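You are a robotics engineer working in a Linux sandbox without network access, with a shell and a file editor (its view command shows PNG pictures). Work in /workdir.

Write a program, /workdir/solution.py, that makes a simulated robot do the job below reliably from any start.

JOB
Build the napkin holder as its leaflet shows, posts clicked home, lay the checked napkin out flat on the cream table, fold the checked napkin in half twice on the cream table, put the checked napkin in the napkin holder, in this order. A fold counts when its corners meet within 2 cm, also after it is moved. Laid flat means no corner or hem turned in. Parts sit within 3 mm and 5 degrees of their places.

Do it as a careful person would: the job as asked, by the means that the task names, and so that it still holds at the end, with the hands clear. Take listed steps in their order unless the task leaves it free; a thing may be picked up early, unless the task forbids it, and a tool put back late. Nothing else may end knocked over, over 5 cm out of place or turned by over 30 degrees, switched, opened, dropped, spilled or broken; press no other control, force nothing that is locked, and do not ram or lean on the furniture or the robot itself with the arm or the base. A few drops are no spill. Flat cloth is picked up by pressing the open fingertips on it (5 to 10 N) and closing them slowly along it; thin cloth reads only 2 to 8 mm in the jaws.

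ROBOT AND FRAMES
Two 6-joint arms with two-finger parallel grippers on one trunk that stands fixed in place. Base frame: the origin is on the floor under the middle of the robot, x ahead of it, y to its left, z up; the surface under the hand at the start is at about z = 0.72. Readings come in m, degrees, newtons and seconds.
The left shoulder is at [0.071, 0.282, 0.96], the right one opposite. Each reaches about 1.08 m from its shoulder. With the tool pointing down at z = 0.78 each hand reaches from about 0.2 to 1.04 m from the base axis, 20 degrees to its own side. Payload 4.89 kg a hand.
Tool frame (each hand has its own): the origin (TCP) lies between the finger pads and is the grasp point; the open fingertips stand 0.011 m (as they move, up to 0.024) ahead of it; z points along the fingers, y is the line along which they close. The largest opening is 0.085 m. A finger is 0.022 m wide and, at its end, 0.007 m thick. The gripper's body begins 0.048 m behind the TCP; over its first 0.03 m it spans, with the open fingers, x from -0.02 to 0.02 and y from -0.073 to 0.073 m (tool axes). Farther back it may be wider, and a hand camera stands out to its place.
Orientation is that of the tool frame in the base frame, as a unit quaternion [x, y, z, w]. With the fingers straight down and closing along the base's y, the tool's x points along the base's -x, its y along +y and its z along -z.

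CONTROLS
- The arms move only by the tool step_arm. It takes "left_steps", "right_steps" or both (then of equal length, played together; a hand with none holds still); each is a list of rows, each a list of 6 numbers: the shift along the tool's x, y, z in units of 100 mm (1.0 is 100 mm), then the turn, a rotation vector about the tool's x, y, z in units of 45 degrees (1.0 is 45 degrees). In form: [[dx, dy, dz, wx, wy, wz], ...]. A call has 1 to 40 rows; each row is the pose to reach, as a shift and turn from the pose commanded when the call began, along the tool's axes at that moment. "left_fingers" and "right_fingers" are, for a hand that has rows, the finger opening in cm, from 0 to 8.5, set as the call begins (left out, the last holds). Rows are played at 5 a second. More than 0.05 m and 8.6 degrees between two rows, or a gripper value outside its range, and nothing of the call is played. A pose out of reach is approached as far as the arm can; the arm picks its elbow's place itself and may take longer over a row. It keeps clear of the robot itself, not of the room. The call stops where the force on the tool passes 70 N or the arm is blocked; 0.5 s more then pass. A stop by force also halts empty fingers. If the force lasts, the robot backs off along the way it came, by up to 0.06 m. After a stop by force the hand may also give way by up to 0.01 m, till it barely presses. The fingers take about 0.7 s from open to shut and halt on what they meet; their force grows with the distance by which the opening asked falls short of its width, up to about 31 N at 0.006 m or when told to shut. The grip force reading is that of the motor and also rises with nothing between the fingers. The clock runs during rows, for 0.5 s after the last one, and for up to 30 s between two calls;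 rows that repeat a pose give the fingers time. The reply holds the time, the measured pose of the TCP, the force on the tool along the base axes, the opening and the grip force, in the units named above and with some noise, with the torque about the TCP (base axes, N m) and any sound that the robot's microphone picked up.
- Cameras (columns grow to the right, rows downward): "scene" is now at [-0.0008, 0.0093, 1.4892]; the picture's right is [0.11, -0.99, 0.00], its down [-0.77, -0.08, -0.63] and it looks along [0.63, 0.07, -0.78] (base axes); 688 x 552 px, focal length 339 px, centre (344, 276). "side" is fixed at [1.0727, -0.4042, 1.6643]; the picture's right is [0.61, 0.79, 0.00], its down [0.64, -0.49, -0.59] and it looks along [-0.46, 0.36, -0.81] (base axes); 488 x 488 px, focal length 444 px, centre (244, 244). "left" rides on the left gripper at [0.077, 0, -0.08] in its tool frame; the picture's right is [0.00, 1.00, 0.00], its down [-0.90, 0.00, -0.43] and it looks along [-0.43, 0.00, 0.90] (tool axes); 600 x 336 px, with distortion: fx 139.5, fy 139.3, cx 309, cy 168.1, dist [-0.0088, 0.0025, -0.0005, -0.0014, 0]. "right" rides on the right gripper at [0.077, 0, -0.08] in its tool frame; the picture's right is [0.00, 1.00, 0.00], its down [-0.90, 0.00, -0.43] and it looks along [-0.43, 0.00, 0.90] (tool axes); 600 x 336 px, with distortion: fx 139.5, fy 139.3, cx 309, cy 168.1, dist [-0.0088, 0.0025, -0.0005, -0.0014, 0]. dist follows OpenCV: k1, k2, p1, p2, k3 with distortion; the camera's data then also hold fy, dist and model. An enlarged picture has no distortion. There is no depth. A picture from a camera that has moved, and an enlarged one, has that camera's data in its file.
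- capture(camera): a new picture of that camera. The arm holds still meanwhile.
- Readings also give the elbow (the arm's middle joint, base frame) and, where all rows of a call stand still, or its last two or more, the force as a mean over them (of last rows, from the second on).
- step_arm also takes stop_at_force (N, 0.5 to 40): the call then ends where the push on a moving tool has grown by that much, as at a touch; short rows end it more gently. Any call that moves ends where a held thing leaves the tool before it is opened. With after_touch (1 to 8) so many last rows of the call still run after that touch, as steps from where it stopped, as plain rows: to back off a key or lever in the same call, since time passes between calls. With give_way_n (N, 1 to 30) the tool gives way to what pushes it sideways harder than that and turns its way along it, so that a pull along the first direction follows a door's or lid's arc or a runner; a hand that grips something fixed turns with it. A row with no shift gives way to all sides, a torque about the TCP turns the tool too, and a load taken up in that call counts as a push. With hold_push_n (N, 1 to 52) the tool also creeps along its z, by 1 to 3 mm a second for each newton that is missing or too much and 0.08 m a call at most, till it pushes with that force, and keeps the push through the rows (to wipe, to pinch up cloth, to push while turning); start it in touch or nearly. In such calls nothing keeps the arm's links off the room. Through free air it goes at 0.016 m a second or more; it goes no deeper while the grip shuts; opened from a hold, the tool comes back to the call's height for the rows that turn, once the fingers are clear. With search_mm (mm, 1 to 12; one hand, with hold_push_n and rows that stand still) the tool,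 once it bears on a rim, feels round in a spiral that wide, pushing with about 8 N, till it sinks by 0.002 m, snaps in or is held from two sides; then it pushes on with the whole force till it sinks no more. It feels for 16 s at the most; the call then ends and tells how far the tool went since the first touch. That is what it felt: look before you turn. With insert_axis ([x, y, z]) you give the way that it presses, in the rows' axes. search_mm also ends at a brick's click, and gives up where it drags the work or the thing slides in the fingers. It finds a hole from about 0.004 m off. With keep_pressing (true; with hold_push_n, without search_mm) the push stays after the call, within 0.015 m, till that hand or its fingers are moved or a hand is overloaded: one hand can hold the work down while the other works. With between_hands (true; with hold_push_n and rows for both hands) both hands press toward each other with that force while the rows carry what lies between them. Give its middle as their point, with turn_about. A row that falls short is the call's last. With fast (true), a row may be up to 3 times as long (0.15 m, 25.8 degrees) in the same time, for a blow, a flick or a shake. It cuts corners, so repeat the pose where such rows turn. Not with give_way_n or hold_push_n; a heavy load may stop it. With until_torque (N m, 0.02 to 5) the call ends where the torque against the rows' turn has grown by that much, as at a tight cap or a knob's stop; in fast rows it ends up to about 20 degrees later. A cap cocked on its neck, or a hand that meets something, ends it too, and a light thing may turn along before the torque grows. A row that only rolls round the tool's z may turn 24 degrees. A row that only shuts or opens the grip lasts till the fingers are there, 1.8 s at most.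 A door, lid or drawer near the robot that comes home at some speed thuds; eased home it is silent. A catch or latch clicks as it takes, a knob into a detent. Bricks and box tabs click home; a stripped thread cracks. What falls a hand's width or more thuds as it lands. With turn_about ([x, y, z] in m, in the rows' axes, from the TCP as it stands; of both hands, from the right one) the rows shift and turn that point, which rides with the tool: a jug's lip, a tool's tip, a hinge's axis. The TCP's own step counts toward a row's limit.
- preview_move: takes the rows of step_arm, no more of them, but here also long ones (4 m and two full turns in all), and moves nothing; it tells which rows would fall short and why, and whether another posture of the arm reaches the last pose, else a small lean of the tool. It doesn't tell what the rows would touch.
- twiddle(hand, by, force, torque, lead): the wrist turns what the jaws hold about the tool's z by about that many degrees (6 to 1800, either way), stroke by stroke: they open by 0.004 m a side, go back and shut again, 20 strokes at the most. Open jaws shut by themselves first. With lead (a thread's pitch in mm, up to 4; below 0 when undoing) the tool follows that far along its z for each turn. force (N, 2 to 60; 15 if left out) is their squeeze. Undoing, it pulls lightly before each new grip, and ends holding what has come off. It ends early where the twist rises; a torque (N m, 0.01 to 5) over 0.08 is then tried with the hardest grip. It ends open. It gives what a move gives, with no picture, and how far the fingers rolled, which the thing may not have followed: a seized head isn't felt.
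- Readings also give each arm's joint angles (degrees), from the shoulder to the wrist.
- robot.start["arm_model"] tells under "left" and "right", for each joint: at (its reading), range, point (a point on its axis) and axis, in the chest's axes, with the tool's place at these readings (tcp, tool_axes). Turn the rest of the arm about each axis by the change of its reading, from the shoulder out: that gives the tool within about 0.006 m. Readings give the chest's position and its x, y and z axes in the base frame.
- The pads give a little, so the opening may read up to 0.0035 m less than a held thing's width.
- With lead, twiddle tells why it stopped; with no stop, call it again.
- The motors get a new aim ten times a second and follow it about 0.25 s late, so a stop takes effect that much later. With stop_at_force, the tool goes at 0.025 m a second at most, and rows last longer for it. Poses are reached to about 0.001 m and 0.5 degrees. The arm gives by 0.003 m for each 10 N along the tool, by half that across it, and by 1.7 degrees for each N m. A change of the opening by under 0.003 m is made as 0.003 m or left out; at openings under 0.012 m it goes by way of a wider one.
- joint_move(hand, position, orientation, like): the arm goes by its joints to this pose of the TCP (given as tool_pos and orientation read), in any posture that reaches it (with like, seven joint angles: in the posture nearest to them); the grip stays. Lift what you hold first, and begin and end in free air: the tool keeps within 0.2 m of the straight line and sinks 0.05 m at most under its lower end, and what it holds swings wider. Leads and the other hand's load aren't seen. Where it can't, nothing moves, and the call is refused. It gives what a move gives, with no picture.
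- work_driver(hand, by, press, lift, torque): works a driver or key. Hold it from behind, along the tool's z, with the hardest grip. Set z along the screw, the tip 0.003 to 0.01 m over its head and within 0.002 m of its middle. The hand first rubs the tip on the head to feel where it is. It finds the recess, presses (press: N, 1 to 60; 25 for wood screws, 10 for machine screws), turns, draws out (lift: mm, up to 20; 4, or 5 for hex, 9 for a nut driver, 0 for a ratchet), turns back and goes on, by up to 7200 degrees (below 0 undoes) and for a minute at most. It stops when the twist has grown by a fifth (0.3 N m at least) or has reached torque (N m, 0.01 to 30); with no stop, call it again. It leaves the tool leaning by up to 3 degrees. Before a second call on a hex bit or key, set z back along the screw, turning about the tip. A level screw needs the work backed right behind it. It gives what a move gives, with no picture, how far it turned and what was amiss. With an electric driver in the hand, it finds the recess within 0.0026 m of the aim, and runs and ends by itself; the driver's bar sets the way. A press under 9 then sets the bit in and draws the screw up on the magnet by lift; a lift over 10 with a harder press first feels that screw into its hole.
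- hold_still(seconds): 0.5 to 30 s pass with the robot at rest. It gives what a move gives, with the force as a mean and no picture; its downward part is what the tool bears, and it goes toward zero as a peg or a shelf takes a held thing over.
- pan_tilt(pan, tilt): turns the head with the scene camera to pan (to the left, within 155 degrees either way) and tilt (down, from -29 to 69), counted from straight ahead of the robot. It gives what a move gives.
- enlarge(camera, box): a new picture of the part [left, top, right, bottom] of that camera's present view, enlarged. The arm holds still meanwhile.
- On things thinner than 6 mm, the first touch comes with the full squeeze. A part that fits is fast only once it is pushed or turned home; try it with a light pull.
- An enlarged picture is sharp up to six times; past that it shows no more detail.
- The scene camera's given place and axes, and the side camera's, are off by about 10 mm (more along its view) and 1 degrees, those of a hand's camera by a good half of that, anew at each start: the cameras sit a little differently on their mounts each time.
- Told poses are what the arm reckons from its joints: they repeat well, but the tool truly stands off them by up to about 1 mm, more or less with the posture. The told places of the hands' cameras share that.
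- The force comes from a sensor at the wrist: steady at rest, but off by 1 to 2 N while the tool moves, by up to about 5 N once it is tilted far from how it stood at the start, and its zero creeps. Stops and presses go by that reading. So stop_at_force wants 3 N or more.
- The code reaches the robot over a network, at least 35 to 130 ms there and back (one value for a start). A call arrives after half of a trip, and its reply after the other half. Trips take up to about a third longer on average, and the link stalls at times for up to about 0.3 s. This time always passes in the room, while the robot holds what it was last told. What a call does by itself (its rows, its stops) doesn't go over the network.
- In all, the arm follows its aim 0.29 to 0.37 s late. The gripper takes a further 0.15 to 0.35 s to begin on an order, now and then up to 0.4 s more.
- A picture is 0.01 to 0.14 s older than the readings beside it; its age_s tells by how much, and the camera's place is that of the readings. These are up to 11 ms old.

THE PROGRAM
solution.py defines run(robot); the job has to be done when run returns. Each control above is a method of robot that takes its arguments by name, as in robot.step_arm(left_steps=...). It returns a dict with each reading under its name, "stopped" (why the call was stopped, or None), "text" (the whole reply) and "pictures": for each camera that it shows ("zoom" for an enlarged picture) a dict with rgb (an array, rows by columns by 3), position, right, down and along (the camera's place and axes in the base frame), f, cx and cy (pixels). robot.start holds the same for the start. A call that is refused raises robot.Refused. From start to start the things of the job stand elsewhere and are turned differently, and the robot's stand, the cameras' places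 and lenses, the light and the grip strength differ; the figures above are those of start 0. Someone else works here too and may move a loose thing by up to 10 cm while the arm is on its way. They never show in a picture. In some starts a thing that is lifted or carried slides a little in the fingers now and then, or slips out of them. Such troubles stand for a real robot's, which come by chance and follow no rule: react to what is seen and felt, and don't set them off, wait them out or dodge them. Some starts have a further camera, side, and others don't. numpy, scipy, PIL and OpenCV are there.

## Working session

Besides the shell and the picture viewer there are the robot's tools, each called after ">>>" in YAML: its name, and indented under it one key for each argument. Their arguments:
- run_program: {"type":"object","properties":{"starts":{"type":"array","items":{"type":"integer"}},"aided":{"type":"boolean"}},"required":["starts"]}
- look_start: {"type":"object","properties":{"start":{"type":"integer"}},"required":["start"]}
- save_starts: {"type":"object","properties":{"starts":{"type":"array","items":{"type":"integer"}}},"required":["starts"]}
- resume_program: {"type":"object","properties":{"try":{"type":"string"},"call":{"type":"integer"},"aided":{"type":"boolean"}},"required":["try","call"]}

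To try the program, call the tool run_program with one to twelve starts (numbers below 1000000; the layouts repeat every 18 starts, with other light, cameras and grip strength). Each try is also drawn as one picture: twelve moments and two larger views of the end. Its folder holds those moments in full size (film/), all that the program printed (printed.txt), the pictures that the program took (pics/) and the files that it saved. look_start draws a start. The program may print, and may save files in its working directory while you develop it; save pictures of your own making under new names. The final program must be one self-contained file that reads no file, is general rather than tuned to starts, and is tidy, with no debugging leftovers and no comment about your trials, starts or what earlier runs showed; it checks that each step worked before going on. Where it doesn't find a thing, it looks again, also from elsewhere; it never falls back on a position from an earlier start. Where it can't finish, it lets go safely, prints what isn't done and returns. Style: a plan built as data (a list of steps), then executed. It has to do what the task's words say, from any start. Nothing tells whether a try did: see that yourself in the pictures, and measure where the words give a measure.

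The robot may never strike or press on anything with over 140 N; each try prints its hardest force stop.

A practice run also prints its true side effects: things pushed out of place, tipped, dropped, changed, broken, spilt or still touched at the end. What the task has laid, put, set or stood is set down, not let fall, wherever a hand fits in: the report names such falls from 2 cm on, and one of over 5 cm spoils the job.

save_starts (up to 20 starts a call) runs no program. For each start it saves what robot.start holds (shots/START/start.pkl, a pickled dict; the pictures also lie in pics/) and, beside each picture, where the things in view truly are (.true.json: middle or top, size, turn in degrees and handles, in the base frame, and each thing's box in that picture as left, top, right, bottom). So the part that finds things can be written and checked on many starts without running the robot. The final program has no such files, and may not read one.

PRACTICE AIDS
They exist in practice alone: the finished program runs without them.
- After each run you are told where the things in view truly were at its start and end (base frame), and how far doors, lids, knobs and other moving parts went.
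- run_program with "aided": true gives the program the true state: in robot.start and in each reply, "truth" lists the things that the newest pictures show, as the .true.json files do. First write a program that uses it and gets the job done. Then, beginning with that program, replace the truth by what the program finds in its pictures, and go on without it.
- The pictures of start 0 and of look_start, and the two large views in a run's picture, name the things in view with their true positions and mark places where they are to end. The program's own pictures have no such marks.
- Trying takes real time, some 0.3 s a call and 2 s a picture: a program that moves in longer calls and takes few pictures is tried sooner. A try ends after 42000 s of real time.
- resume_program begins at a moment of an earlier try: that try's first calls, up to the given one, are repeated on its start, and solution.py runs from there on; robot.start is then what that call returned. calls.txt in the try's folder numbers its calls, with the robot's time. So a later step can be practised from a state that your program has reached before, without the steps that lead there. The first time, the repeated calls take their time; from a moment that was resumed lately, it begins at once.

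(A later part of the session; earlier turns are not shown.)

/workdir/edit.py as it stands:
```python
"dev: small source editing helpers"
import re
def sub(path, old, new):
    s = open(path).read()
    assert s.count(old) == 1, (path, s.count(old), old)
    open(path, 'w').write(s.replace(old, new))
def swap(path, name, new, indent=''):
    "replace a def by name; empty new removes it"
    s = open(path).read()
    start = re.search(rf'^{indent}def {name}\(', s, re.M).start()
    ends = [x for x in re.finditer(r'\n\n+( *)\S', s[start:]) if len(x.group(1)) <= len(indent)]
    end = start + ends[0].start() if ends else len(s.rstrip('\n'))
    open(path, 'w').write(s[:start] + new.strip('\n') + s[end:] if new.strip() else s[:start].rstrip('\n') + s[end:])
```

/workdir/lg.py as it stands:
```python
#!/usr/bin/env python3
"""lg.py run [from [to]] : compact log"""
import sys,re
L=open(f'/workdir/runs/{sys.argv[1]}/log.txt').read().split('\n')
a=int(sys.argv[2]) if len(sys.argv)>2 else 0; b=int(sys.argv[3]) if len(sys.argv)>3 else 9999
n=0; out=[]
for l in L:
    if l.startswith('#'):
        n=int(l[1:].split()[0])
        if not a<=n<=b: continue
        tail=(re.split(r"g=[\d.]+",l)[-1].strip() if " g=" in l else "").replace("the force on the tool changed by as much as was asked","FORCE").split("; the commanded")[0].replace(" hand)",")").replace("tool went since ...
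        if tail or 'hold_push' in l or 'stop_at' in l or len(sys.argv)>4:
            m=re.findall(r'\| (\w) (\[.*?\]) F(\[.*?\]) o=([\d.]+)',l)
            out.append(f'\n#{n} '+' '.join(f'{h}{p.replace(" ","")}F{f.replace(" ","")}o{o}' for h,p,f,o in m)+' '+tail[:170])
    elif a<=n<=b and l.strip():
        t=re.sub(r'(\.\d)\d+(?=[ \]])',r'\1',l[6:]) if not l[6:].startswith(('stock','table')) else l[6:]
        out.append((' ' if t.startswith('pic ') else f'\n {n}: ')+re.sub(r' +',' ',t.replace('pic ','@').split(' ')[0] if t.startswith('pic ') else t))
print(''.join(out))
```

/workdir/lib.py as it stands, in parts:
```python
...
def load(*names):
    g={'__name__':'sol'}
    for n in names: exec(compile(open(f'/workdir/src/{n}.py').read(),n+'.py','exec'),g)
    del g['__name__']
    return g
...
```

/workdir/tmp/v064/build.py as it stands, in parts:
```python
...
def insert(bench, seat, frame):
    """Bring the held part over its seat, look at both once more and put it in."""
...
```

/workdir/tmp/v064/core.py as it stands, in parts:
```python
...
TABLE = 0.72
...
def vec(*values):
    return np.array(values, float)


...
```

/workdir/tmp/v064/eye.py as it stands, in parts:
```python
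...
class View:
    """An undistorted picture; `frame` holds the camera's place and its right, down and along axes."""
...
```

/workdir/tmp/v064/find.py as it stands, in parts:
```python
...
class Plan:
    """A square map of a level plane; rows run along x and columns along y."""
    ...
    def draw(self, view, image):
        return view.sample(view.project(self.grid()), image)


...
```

View /workdir/tmp/out.png

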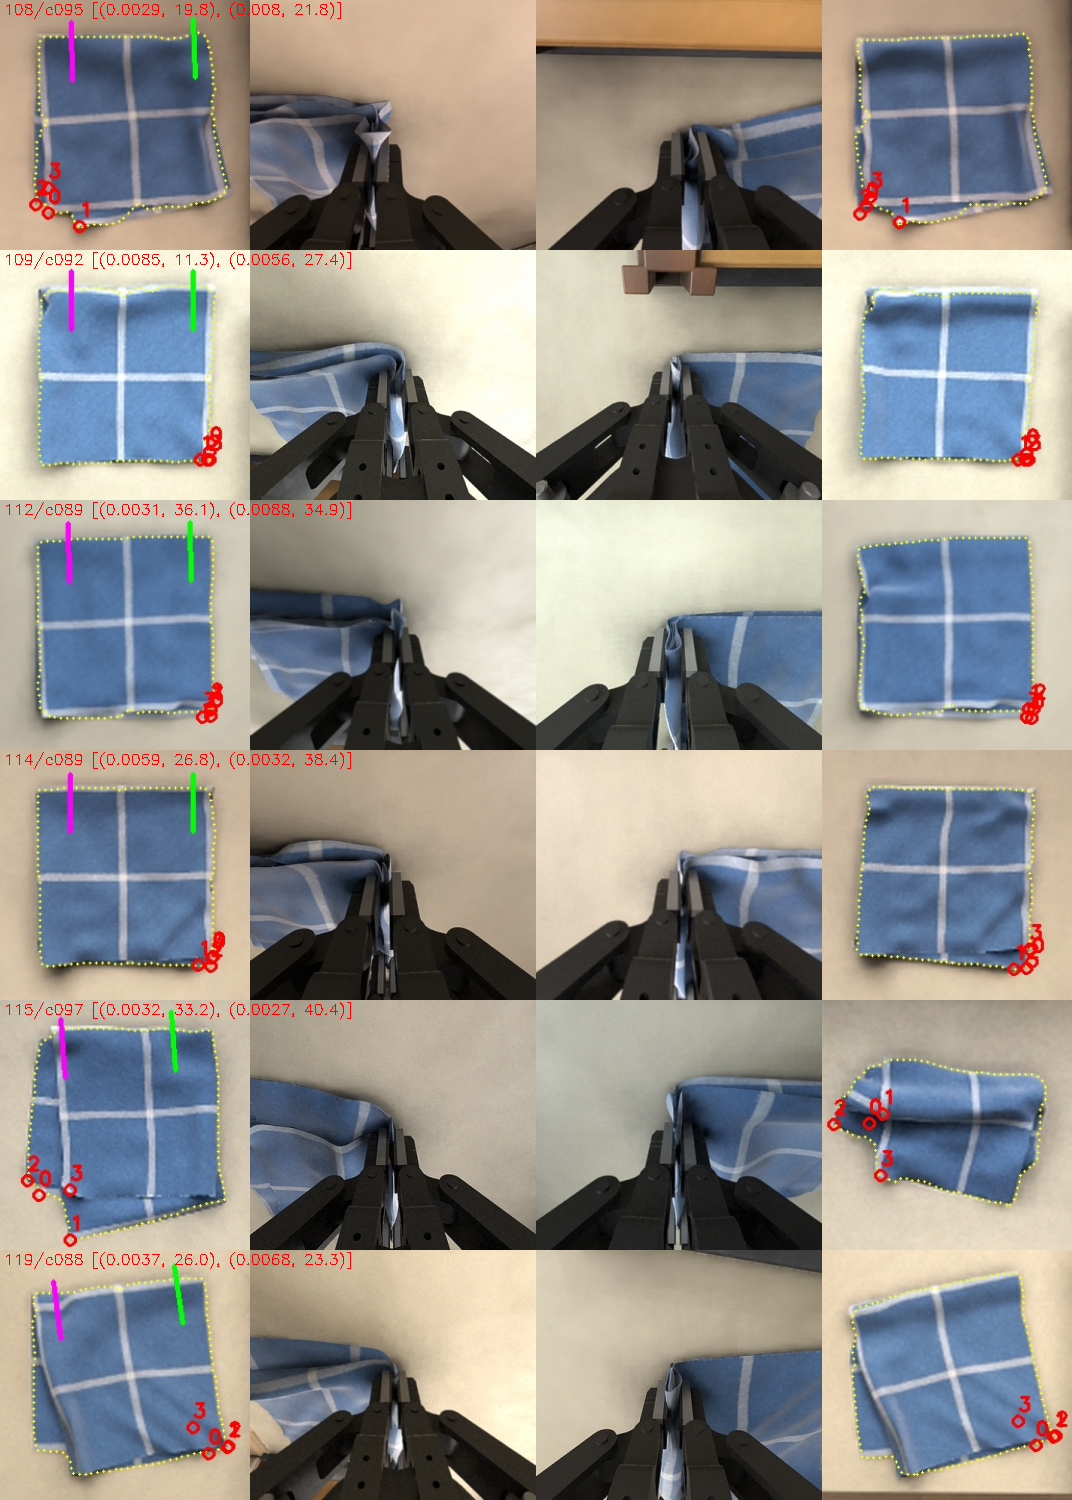

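```bash
cd /workdir && for s in 108 109 112 114 119; do echo == $s; awk '/STEP put/{f=1} f' runs/064_start$s/log.txt | grep -E ">> (cloth|pinch|shut|hang|in o)" | sed -E 's/   >> //; s/ o [0-9.]+ \[\[.*\]\] d/ d/; s/ tool .*//; s/[0-9]+ #[0-9]+ a=[0-9.]+ //; s/open=[0-9.]+ //; s/box=\S+ top=\S+//' | awk '!s[$0]++' | grep -v pinch | cut -c1-60 | tr '\n' ';' | sed 's/, / /g; s/  / /g'; echo; done; python3 lg.py 064_start115 $(grep -B40 "did not get there" runs/064_start115/log.txt | grep "^#" | tail -4 | head -1 | cut -d' ' -f1 | tr -d '#') 9999 | head -12 | cut -c1-330
```

```text
== 108
cloth  d=[36 49 20 24 14 50] z=[1 15 1 1];shut d [34 42 19 17 8 41];cloth  d=[38 42 19 10 10 41] z=[4 18 1 1];shut d [40 44 21 11 11 42];cloth  d=[40 45 19 8 13 42] z=[4 19 1 1];shut d [39 46 20 7 14 42];cloth  d=[39 45 19 5 16 42] z=[4 20 2 1];shut d [40 47 20 6 16 44];cloth  d=[40 48 21 6 18 44] z=[5 20 3 1];shut d [41 49 21 5 18 45];cloth  d=[41 48 20 5 18 44] z=[5 20 3 1];shut d [41 50 20 4 19 45];cloth  d=[42 51 20 4 19 46] z=[4 21 2 1];shut d [42 53 19 4 18 44];hang d [42 48 58 45 18 42];in d [43 55 40 37 18 30];cloth  d=[42 54 39 35 17 30] z=[15 30 13 13];
== 109
cloth  d=[12 7 7 12 8 12] z=[1 2 3 10];shut d [13 7 8 12 8 12];cloth  d=[10 7 9 11 6 13] z=[1 2 2 10];shut d [10 6 9 11 6 12];cloth  d=[10 7 9 10 5 13] z=[1 2 2 10];shut d [8 6 8 9 4 12];cloth  d=[9 7 8 9 4 12] z=[1 2 2 9];shut d [8 7 7 8 4 13];cloth  d=[8 6 8 9 4 12] z=[1 2 2 9];shut d [8 6 8 8 3 12];cloth  d=[8 5 8 8 4 12] z=[1 2 2 9];shut d [8 4 8 8 4 11];cloth  d=[7 4 9 8 3 11] z=[1 2 2 9];shut d [7 4 10 8 3 13];hang d [10 37 17 50 36 49];in d [5 38 7 40 36 42];cloth  d=[4 36 9 38 33 40] z=[16 18 13 21];
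== 112
cloth  d=[7 4 12 8 8 11] z=[1 5 2 1];shut d [10 5 11 5 10 9];cloth  d=[10 6 11 5 9 9] z=[1 5 2 1];shut d [14 9 10 5 6 15];cloth  d=[15 11 9 3 7 15] z=[1 6 2 1];shut d [16 12 9 2 7 16];cloth  d=[16 14 6 2 5 16] z=[1 6 1 1];shut d [16 15 7 4 4 18];cloth  d=[16 15 6 2 5 17] z=[2 6 1 1];shut d [19 17 9 3 6 21];cloth  d=[21 19 9 3 6 23] z=[2 5 1 1];shut d [23 24 7 3 9 25];hang d [32 49 30 24 18 31];hang d [32 49 29 24 17 31];in d [30 48 29 24 19 31];cloth  d=[29 47 30 25 19 29] z=[14 16 13 13];
== 114
cloth  d=[16 12 8 3 9 15] z=[1 4 3 4];shut d [18 11 18 11 9 24];cloth  d=[19 12 18 13 8 24] z=[1 4 3 5];shut d [20 11 26 21 9 32];cloth  d=[21 11 28 22 10 34] z=[1 4 3 6];shut d [20 10 29 23 10 34];hang d [17 10 19 34 22 18];hang d [17 11 19 34 23 18];in d [15 13 15 27 18 13];cloth  d=[15 13 15 27 17 13] z=[16 18 19 19];
== 119
cloth  d=[19 4 39 29 21 38] z=[1 1 5 0];shut d [19 2 40 29 22 38];cloth  d=[19 5 39 29 21 37] z=[1 1 5 0];shut d [20 4 39 29 24 36];cloth  d=[20 5 39 28 23 36] z=[1 1 5 0];shut d [19 5 38 26 24 35];cloth  d=[20 5 38 26 24 35] z=[1 1 5 0];shut d [19 6 38 25 24 34];cloth  d=[20 6 38 23 25 34] z=[1 1 5 0];shut d [19 7 39 24 25 34];cloth  d=[19 7 39 24 25 34] z=[1 1 4 0];shut d [22 12 41 22 34 32];hang d [35 18 60 23 53 42];hang d [36 19 60 24 54 42];in d [35 16 52 6 50 37];cloth  d=[34 15 51 6 49 36] z=[18 13 15 13];

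 632: shut o 0.0 [[416, 184, 1], [372, 155, 1], [433, 196, 1], [425, 157, 20]] d [53, 73, 44, 34, 21, 56] tool []
 633: shut o 0.0 [[416, 184, 1], [372, 155, 1], [433, 196, 1], [425, 157, 20]] d [53, 73, 44, 34, 21, 56] tool []
#634 l[0.2516,-0.2114,0.951]F[0.8,0.8,-1.0]o0.0027 r[0.2518,-0.3202,0.9512]F[-0.4,0.6,-0.3]o0.0027 right hand out of reach, approached as far as the arm can: row 35 (row 35: the arm would meet the robot's body; short by 0.004 m and 0.0 degrees)
 635: TROUBLE the hands did not get there: None
 644: STEP put the napkin in the holder 3154
 646: cloth 98 #646 a=0.1 box=0.197x0.1 open=0.1 top=0.7 d=[16, 48, 70, 55, 34, 63] z=[3, 0, 1, 23]
 646: plan fetch None
 649: holder [ 0.0 -0.0] -0.5 0.91 @99
 652: cloth 100 #652 a=0.1 box=0.197x0.1 open=0.1 top=0.7 d=[16, 48, 70, 55, 34, 63] z=[3, 0, 1, 23]
 652: TROUBLE the napkin does not lie as it should, or not within reach
 654: STEP slide the holder aside 3173
```

```bash
cd /workdir && python3 - <<'E'
import glob,cv2,numpy as np
rows=[];S=230
for s in (108,109,112,114,119):
    d=f'runs/064_start{s}/'
    cs=sorted(glob.glob(d+'c*.jpg'))
    r=[cs[-2]]+sorted(glob.glob(d+'s*_shut.jpg'))[-2:]+sorted(glob.glob(d+'s*_hang.jpg'))[-2:]+sorted(glob.glob(d+'s*_in.jpg'))[-2:]+[cs[-1]]
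    ims=[]
    for f in r:
        i=cv2.imread(f); i=i[130:410,130:410] if '/c' in f else i[:,50:-50]
        ims.append(cv2.resize(i,(int(S*i.shape[1]/i.shape[0]),S),interpolation=cv2.INTER_AREA))
    rows.append(np.hstack(ims))
cv2.imwrite('tmp/out.png',np.vstack(rows))
E
```

```text
(no output)
```

View /workdir/tmp/out.png

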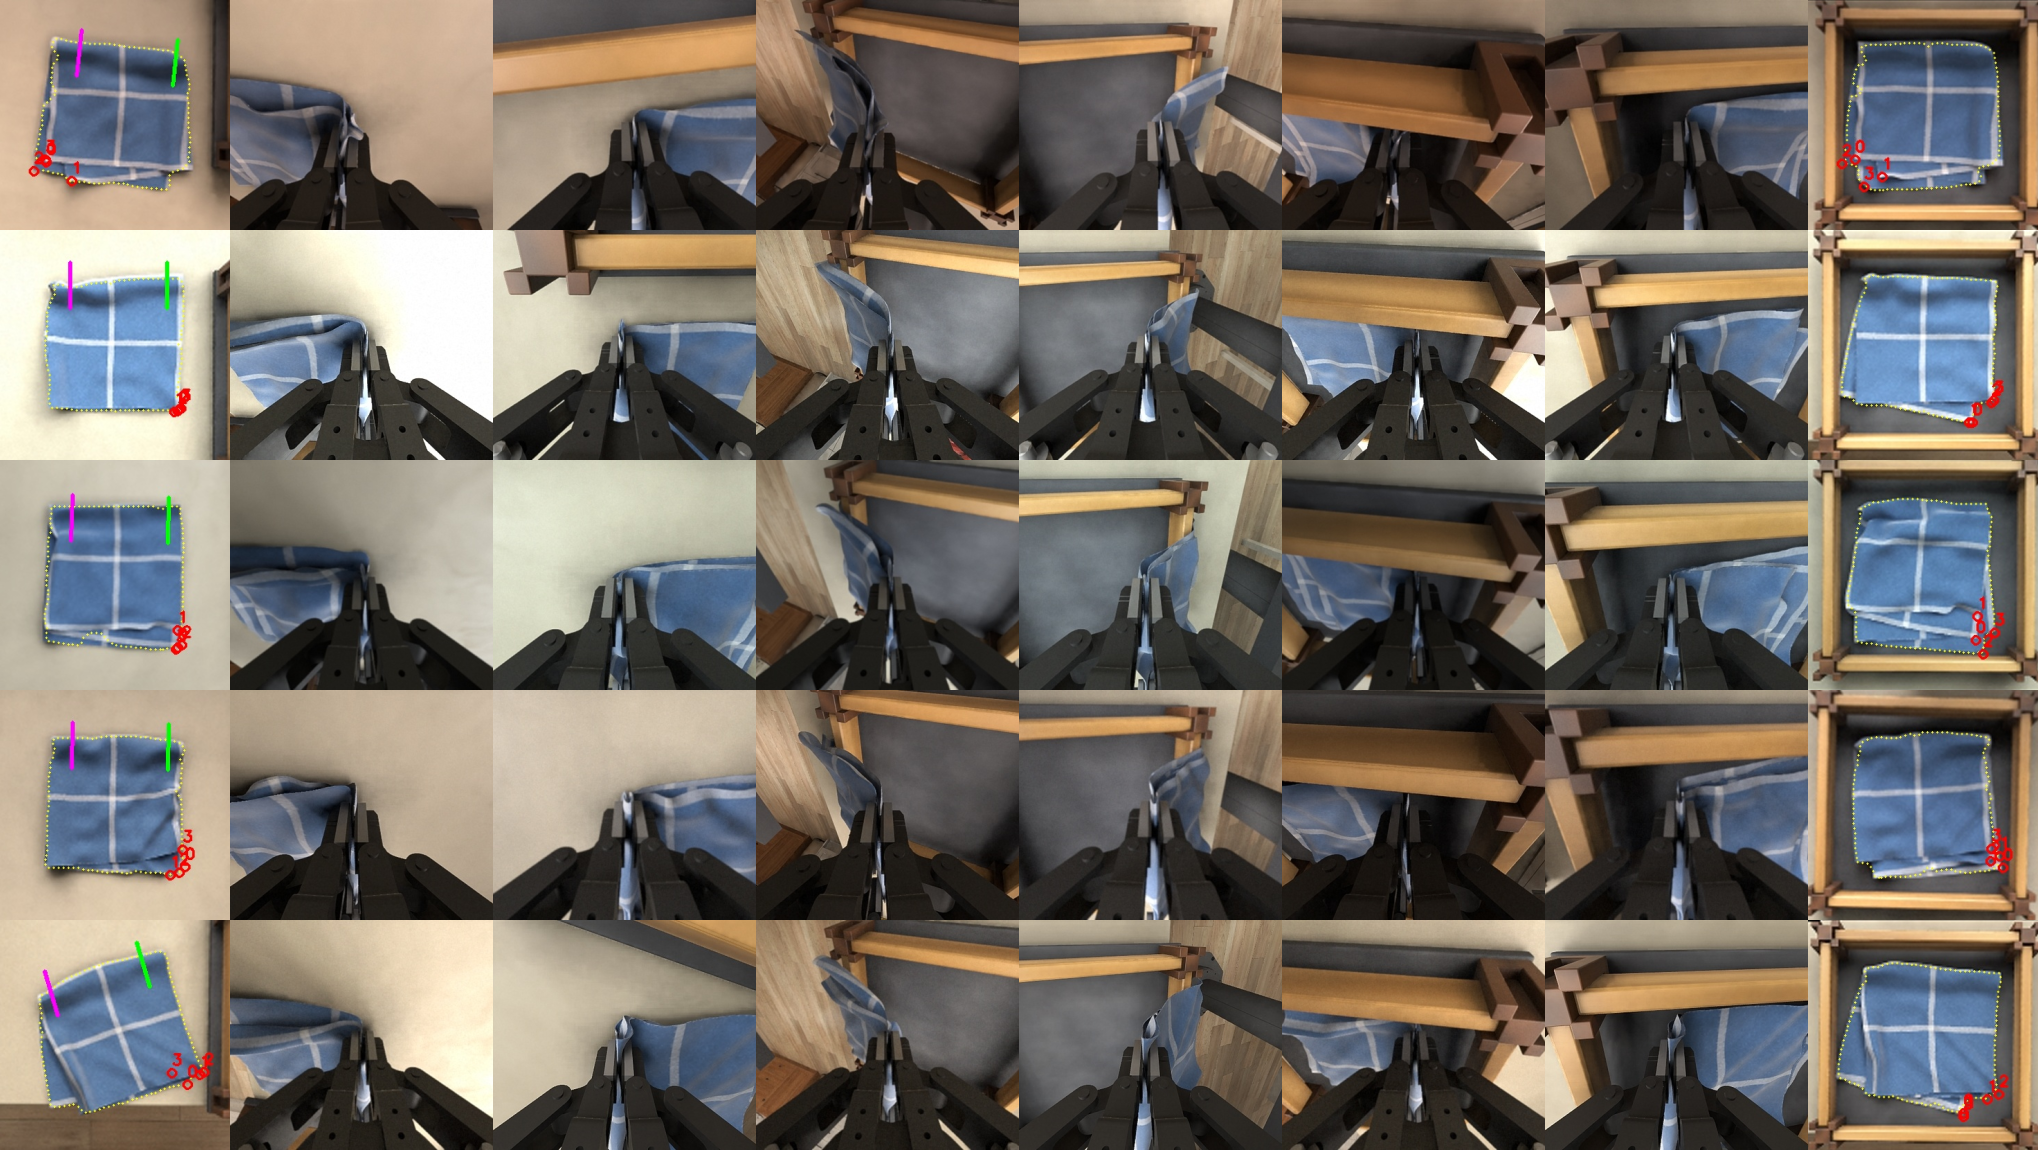

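```bash
cd /workdir && C=70 S=250 python3 tmp/pm.py 064 'in half \d' 1 109 111 112 113 115 117
```

```text
(no output)
```

View /workdir/tmp/out.png

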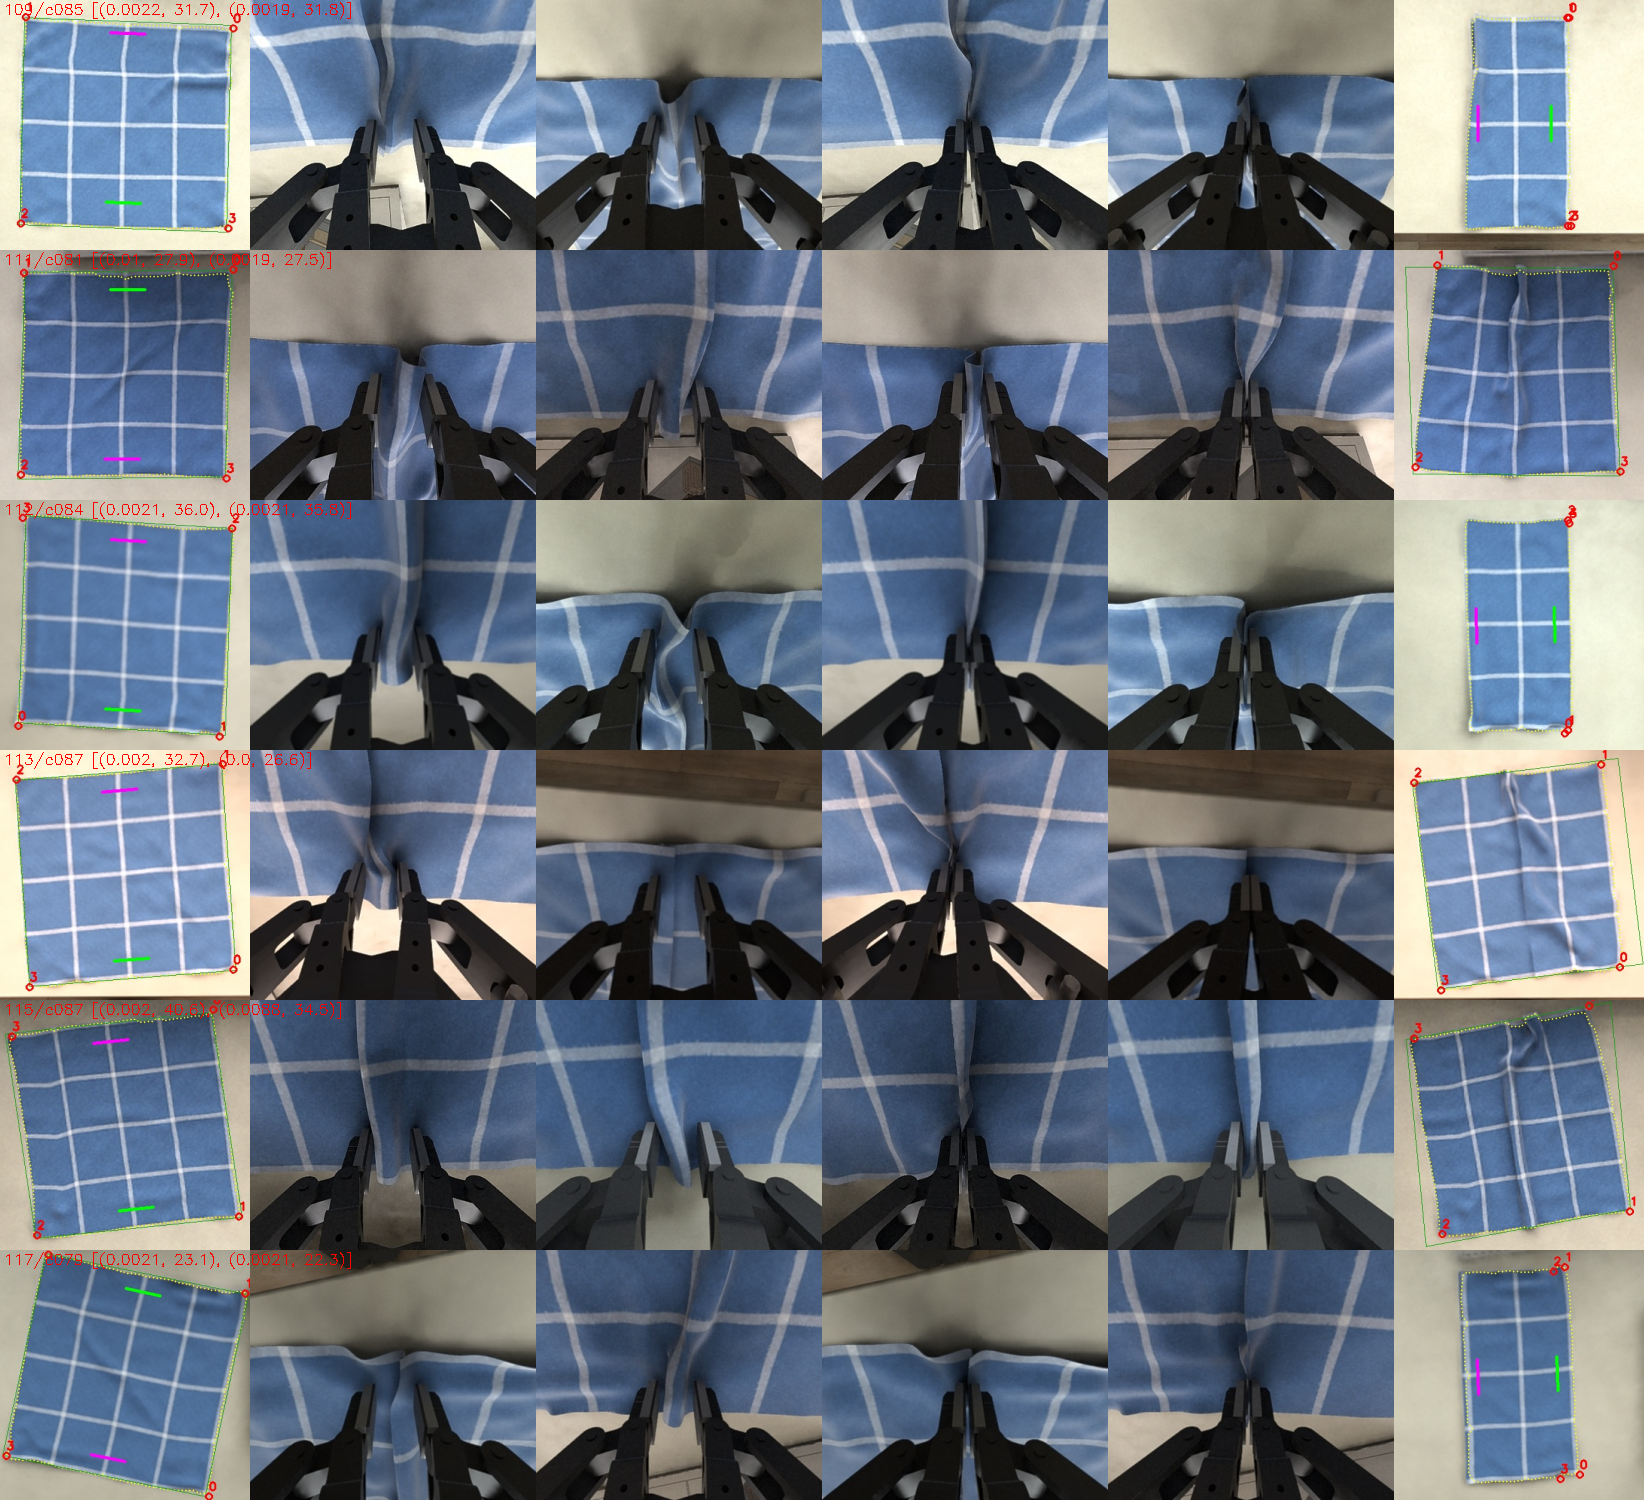

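```bash
cd /workdir && python3 - <<'E'
import glob,cv2,numpy as np
ims=[]
for s in (108,109,111,112,113,114,116,119):
    d=f'runs/064_start{s}/'
    for f in sorted(glob.glob(d+'s*_tent.jpg'))[:2]:
        i=cv2.imread(f)[60:300,130:350]; i=cv2.resize(i,None,fx=1.7,fy=1.7,interpolation=cv2.INTER_CUBIC)
        i=np.clip(255*(i/255.)**.75,0,255).astype(np.uint8)
        cv2.putText(i,f[14:23],(3,14),0,.5,(0,0,255),1); ims.append(i)
cv2.imwrite('tmp/out.png',np.vstack([np.hstack(ims[k:k+4]) for k in range(0,16,4)]))
E
n=$(grep -B3 -m1 ">> tent" runs/064_start109/log.txt | grep "^#" | head -1 | cut -d' ' -f1 | tr -d '#'); python3 lg.py 064_start109 $((n-4)) $((n+5)) | grep "^#" | cut -c1-220
```

```text
#532 l[0.9012,0.0379,0.7416]F[0.6,1.4,-0.9]o0.0625 r[0.6297,0.0426,0.7421]F[1.0,-0.6,-0.7]o0.0625 
#533 l[0.9019,0.0376,0.7405]F[-0.9,1.7,6.6]o0.0629 r[0.6304,0.043,0.7402]F[-0.6,-1.4,7.2]o0.0633 
#534 l[0.9022,0.0381,0.7458]F[2.4,1.7,5.7]o0.0259 r[0.6309,0.0429,0.7459]F[1.7,-0.8,5.6]o0.0263 
```

View /workdir/tmp/out.png

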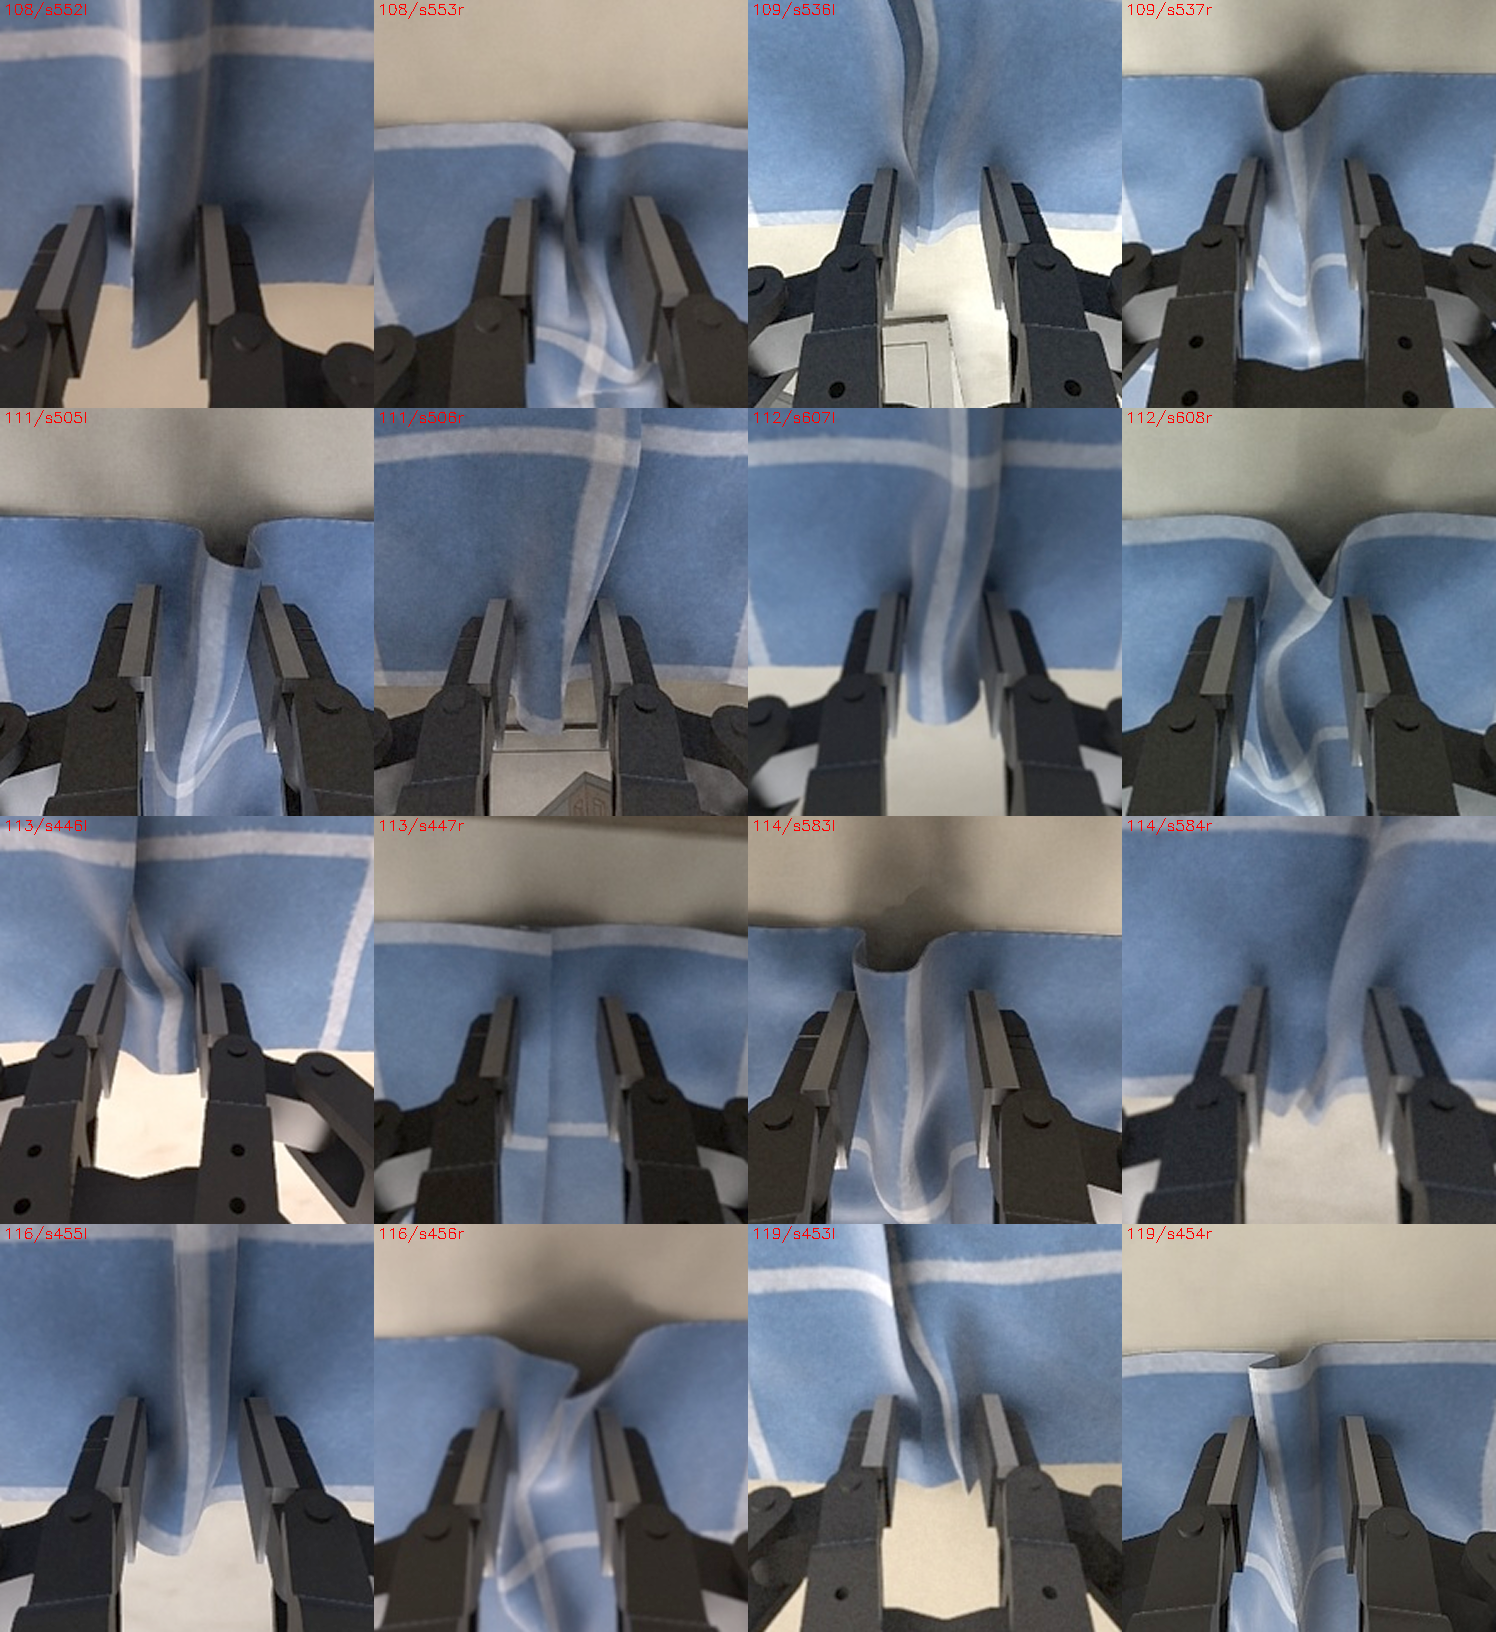

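```bash
cd /workdir && ls runs/064_start113/pics | wc -l; ls runs/064_start113/pics | sed -n '1,4p;$p'; grep -n "^#44[5-9]\|^#45[0-2]" runs/064_start113/log.txt | cut -c1-150; grep -c "enlarge" runs/064_start113/log.txt; awk '/^#447 /{exit} /enlarge|capture/{n++} END{print n}' runs/064_start113/log.txt; cat src/eye.py; grep -n "class View" -A75 src/core.py
```

```text
308
000_left.json
000_left.png
000_right.json
000_right.png
727_zoom.png
728:#445 t=844.4 real=2000 step_arm {'left_steps': 1, 'right_steps': 1} | l [0.8171, 0.0371, 0.7497] F[0.3, 0.3, 0.2] o=0.025 g=0.0 | r [0.5469, 0.019
729:#446 t=844.4 real=2001 enlarge {'camera': 'left', 'box': [195, 90, 425, 280]} 
731:#447 t=844.4 real=2002 enlarge {'camera': 'right', 'box': [195, 90, 425, 280]} 
733:#448 t=847.1 real=2024 step_arm {'left_steps': 4, 'left_fingers': 0.0, 'right_steps': 4, 'right_fingers': 0.0} | l [0.817, 0.0371, 0.75] F[0.1, 0.
735:#449 t=847.1 real=2026 enlarge {'camera': 'left', 'box': [165, 47, 438, 246]} 
736:#450 t=847.1 real=2028 enlarge {'camera': 'right', 'box': [165, 49, 455, 257]} 
738:#451 t=847.1 real=2030 enlarge {'camera': 'left', 'box': [195, 90, 425, 280]} 
740:#452 t=847.1 real=2031 enlarge {'camera': 'right', 'box': [195, 90, 425, 280]} 
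149
109


# ---------------------------------------------------------------- pictures

class View:
    """An undistorted picture; `frame` holds the camera's place and its right, down and along axes."""

    def __init__(self, picture, trim=np.eye(4), white=None):
        self.rgb, self.white = picture["rgb"], white
        self.told = camera_frame(picture)
        self.frame = self.told @ trim
        self.f, self.centre = picture["f"], vec(picture["cx"], picture["cy"]) - 0.5
        self.logs = np.log(cv2.GaussianBlur(self.rgb.astype(np.float32), (0, 0), 0.7) + 12)
        self.fingers = []

    @property
    def place(self):
        return self.frame[:3, 3]

    def project(self, points):
        local = (np.asarray(points) - self.place) @ self.frame[:3, :3]
        return self.centre + self.f * local[..., :2] / np.maximum(local[..., 2:], 1e-4)

    def scale(self, points):
        """Pixels to the metre at these points."""
        return self.f / np.maximum((points - self.place) @ self.frame[:3, 2], 0.02)

    def sample(self, pixels, image=None):
        """Colours at the pixels; NaN outside the picture."""
        image = self.rgb.astype(np.float32) if image is None else image
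        grid = pixels.astype(np.float32).reshape(len(pixels), -1, 2)
        colours = cv2.remap(image, grid, None, cv2.INTER_LINEAR, borderValue=(np.nan,) * 3)
        return colours.reshape(pixels.shape[:-1] + image.shape[2:])


def camera_frame(picture):
    axes = np.column_stack([picture["right"], picture["down"], picture["along"]])
    return pose(picture["position"], Rotation.from_matrix(axes).as_matrix())


class Eye:
    """The camera on one hand; `trim` corrects its told place and `white` is the table's tint in it."""

    def __init__(self, rig, hand):
        self.rig, self.hand = rig, hand
        self.lens = View(rig.robot.start["pictures"][hand])
        self.mount = np.linalg.inv(rig.tool(hand)) @ self.lens.told
        self.trim, self.white = np.eye(4), None

    def look(self, points=None):
        """An enlarged picture that takes in the points as far as it can, or else the whole view."""
        tool, size = self.rig.tool(self.hand), vec(*self.lens.rgb.shape[1::-1])
        low, high = vec(0, 0), size
        if points is not None:
            self.lens.frame = tool @ self.mount @ self.trim
            pixels = self.lens.project(points).clip(0, size)
            low, high = pixels.min(0), pixels.max(0)
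        half = np.maximum((high - low) / 2, 24)
        middle = ((low + high) / 2).clip(half, size - half)
        box = np.r_[np.floor(middle - half), np.ceil(middle + half)].astype(int).tolist()
        picture = self.rig.call("enlarge", camera=self.hand, box=box)["pictures"]["zoom"]
        # The camera's place is reckoned from the tool's reading, so that the two can't disagree.
        place = self.rig.place(self.hand) + camera_frame(picture)[:3, :3] @ self.mount[:3, :3].T @ self.mount[:3, 3]
        view = View({**picture, "position": place}, self.trim, self.white)
        view.fingers = [(fingers_shape(round(self.rig.opening(self.hand), 3)), tool)]
        if self.white is None:
            view.white = self.white = table_white(view)
        return view

    def aim(self, target, distance, axes, slope=0.2):
        """The tool pose with these axes whose camera sees the target, at that slope towards the fingers."""
        return pose(target - axes @ (unit((-slope, 0, 1)) * distance + self.mount[:3, 3]), axes)
```

```bash
cd /workdir && cat > tmp/rect.py <<'E'
import sys; sys.path.insert(0,'/workdir')
from st import *
import json
def pic(run,n):
    f=f'/workdir/runs/{run}/pics/{n:03d}_zoom'; j=json.load(open(f+'.json')); rgb=cv2.imread(f+'.png')[:,:,::-1]
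    return j,rgb
def vw(run,n):
    j,rgb=pic(run,n); j=dict(j); j['rgb']=rgb
    return View({k:(np.array(v) if isinstance(v,list) else v) for k,v in j.items()})
def ortho(v,c,half,cell,z):
    p=Plan(c,half,cell,z); return np.nan_to_num(p.draw(v,v.rgb.astype(np.float32)))[::-1,::-1,::-1].astype(np.uint8)
if __name__=='__main__':
    print(pic('064_start113',447)[0])
    a=ortho(vw('064_start113',447),vec(.547,.019,0),.1,.00025,TABLE+.002)
    b=ortho(vw('064_start113',450),vec(.547,.019,0),.1,.00025,TABLE+.002)
    cv2.imwrite('tmp/out.png',np.hstack([a,b]))
E
python3 tmp/rect.py
```

```text
Traceback (most recent call last):
  File "/workdir/tmp/rect.py", line 13, in <module>
    print(pic('064_start113',447)[0])
          ~~~^^^^^^^^^^^^^^^^^^^^
  File "/workdir/tmp/rect.py", line 5, in pic
    f=f'/workdir/runs/{run}/pics/{n:03d}_zoom'; j=json.load(open(f+'.json')); rgb=cv2.imread(f+'.png')[:,:,::-1]
                                                            ~~~~^^^^^^^^^^^
FileNotFoundError: [Errno 2] No such file or directory: '/workdir/runs/064_start113/pics/447_zoom.json'
```

```bash
cd /workdir && ls runs/064_start113/pics | grep png | sed -n '108,122p' | tr '\n' ' '; f=$(ls runs/064_start113/pics | grep json | sed -n '113p'); cat runs/064_start113/pics/$f; sed -n '1,3p' runs/064_start113/calls.txt; wc -l runs/064_start113/calls.txt; tail -1 runs/064_start113/log.txt | cut -c1-40;  grep -c "^#" runs/064_start113/log.txt
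```

```text
466_zoom.png 483_zoom.png 488_zoom.png 489_zoom.png 490_zoom.png 497_zoom.png 498_zoom.png 500_zoom.png 501_zoom.png 502_zoom.png 503_zoom.png 511_zoom.png 516_zoom.png 549_zoom.png 566_zoom.png {"position": [0.7398, 0.0304, 0.8288], "right": [-0.0817, 0.9967, -0.0025], "down": [0.8972, 0.0746, 0.4353], "along": [0.434, 0.0334, -0.9003], "f": 241.0, "cx": 297.2, "cy": 136.0, "age_s": 0.033}1 1.1 s step_arm
2 4.1 s step_arm
3 5.4 s step_arm
681 runs/064_start113/calls.txt
#681 t=1396.3 real=3401 step_arm {'right
681
```

```bash
cd /workdir && python3 - <<'E'
from edit import sub
sub('tmp/rect.py',"    f=f'/workdir/runs/{run}/pics/{n:03d}_zoom';","    ns=[int(l[1:].split()[0]) for l in open(f'/workdir/runs/{run}/log.txt') if l.startswith('#') and ' enlarge ' in l]\n    f=sorted(glob.glob(f'/workdir/runs/{run}/pics/*_zoom.png'),key=lambda f:int(f.split('/')[-1].split('_')[0]))[ns.index(n)][:-4];")
E
python3 tmp/rect.py
```

```text
{'position': [0.4714, 0.0147, 0.8301], 'right': [-0.0819, 0.9967, -0.0015], 'down': [0.9004, 0.0745, 0.4288], 'along': [0.4274, 0.0338, -0.9035], 'f': 241.0, 'cx': 297.2, 'cy': 136.0, 'age_s': 0.019}
```

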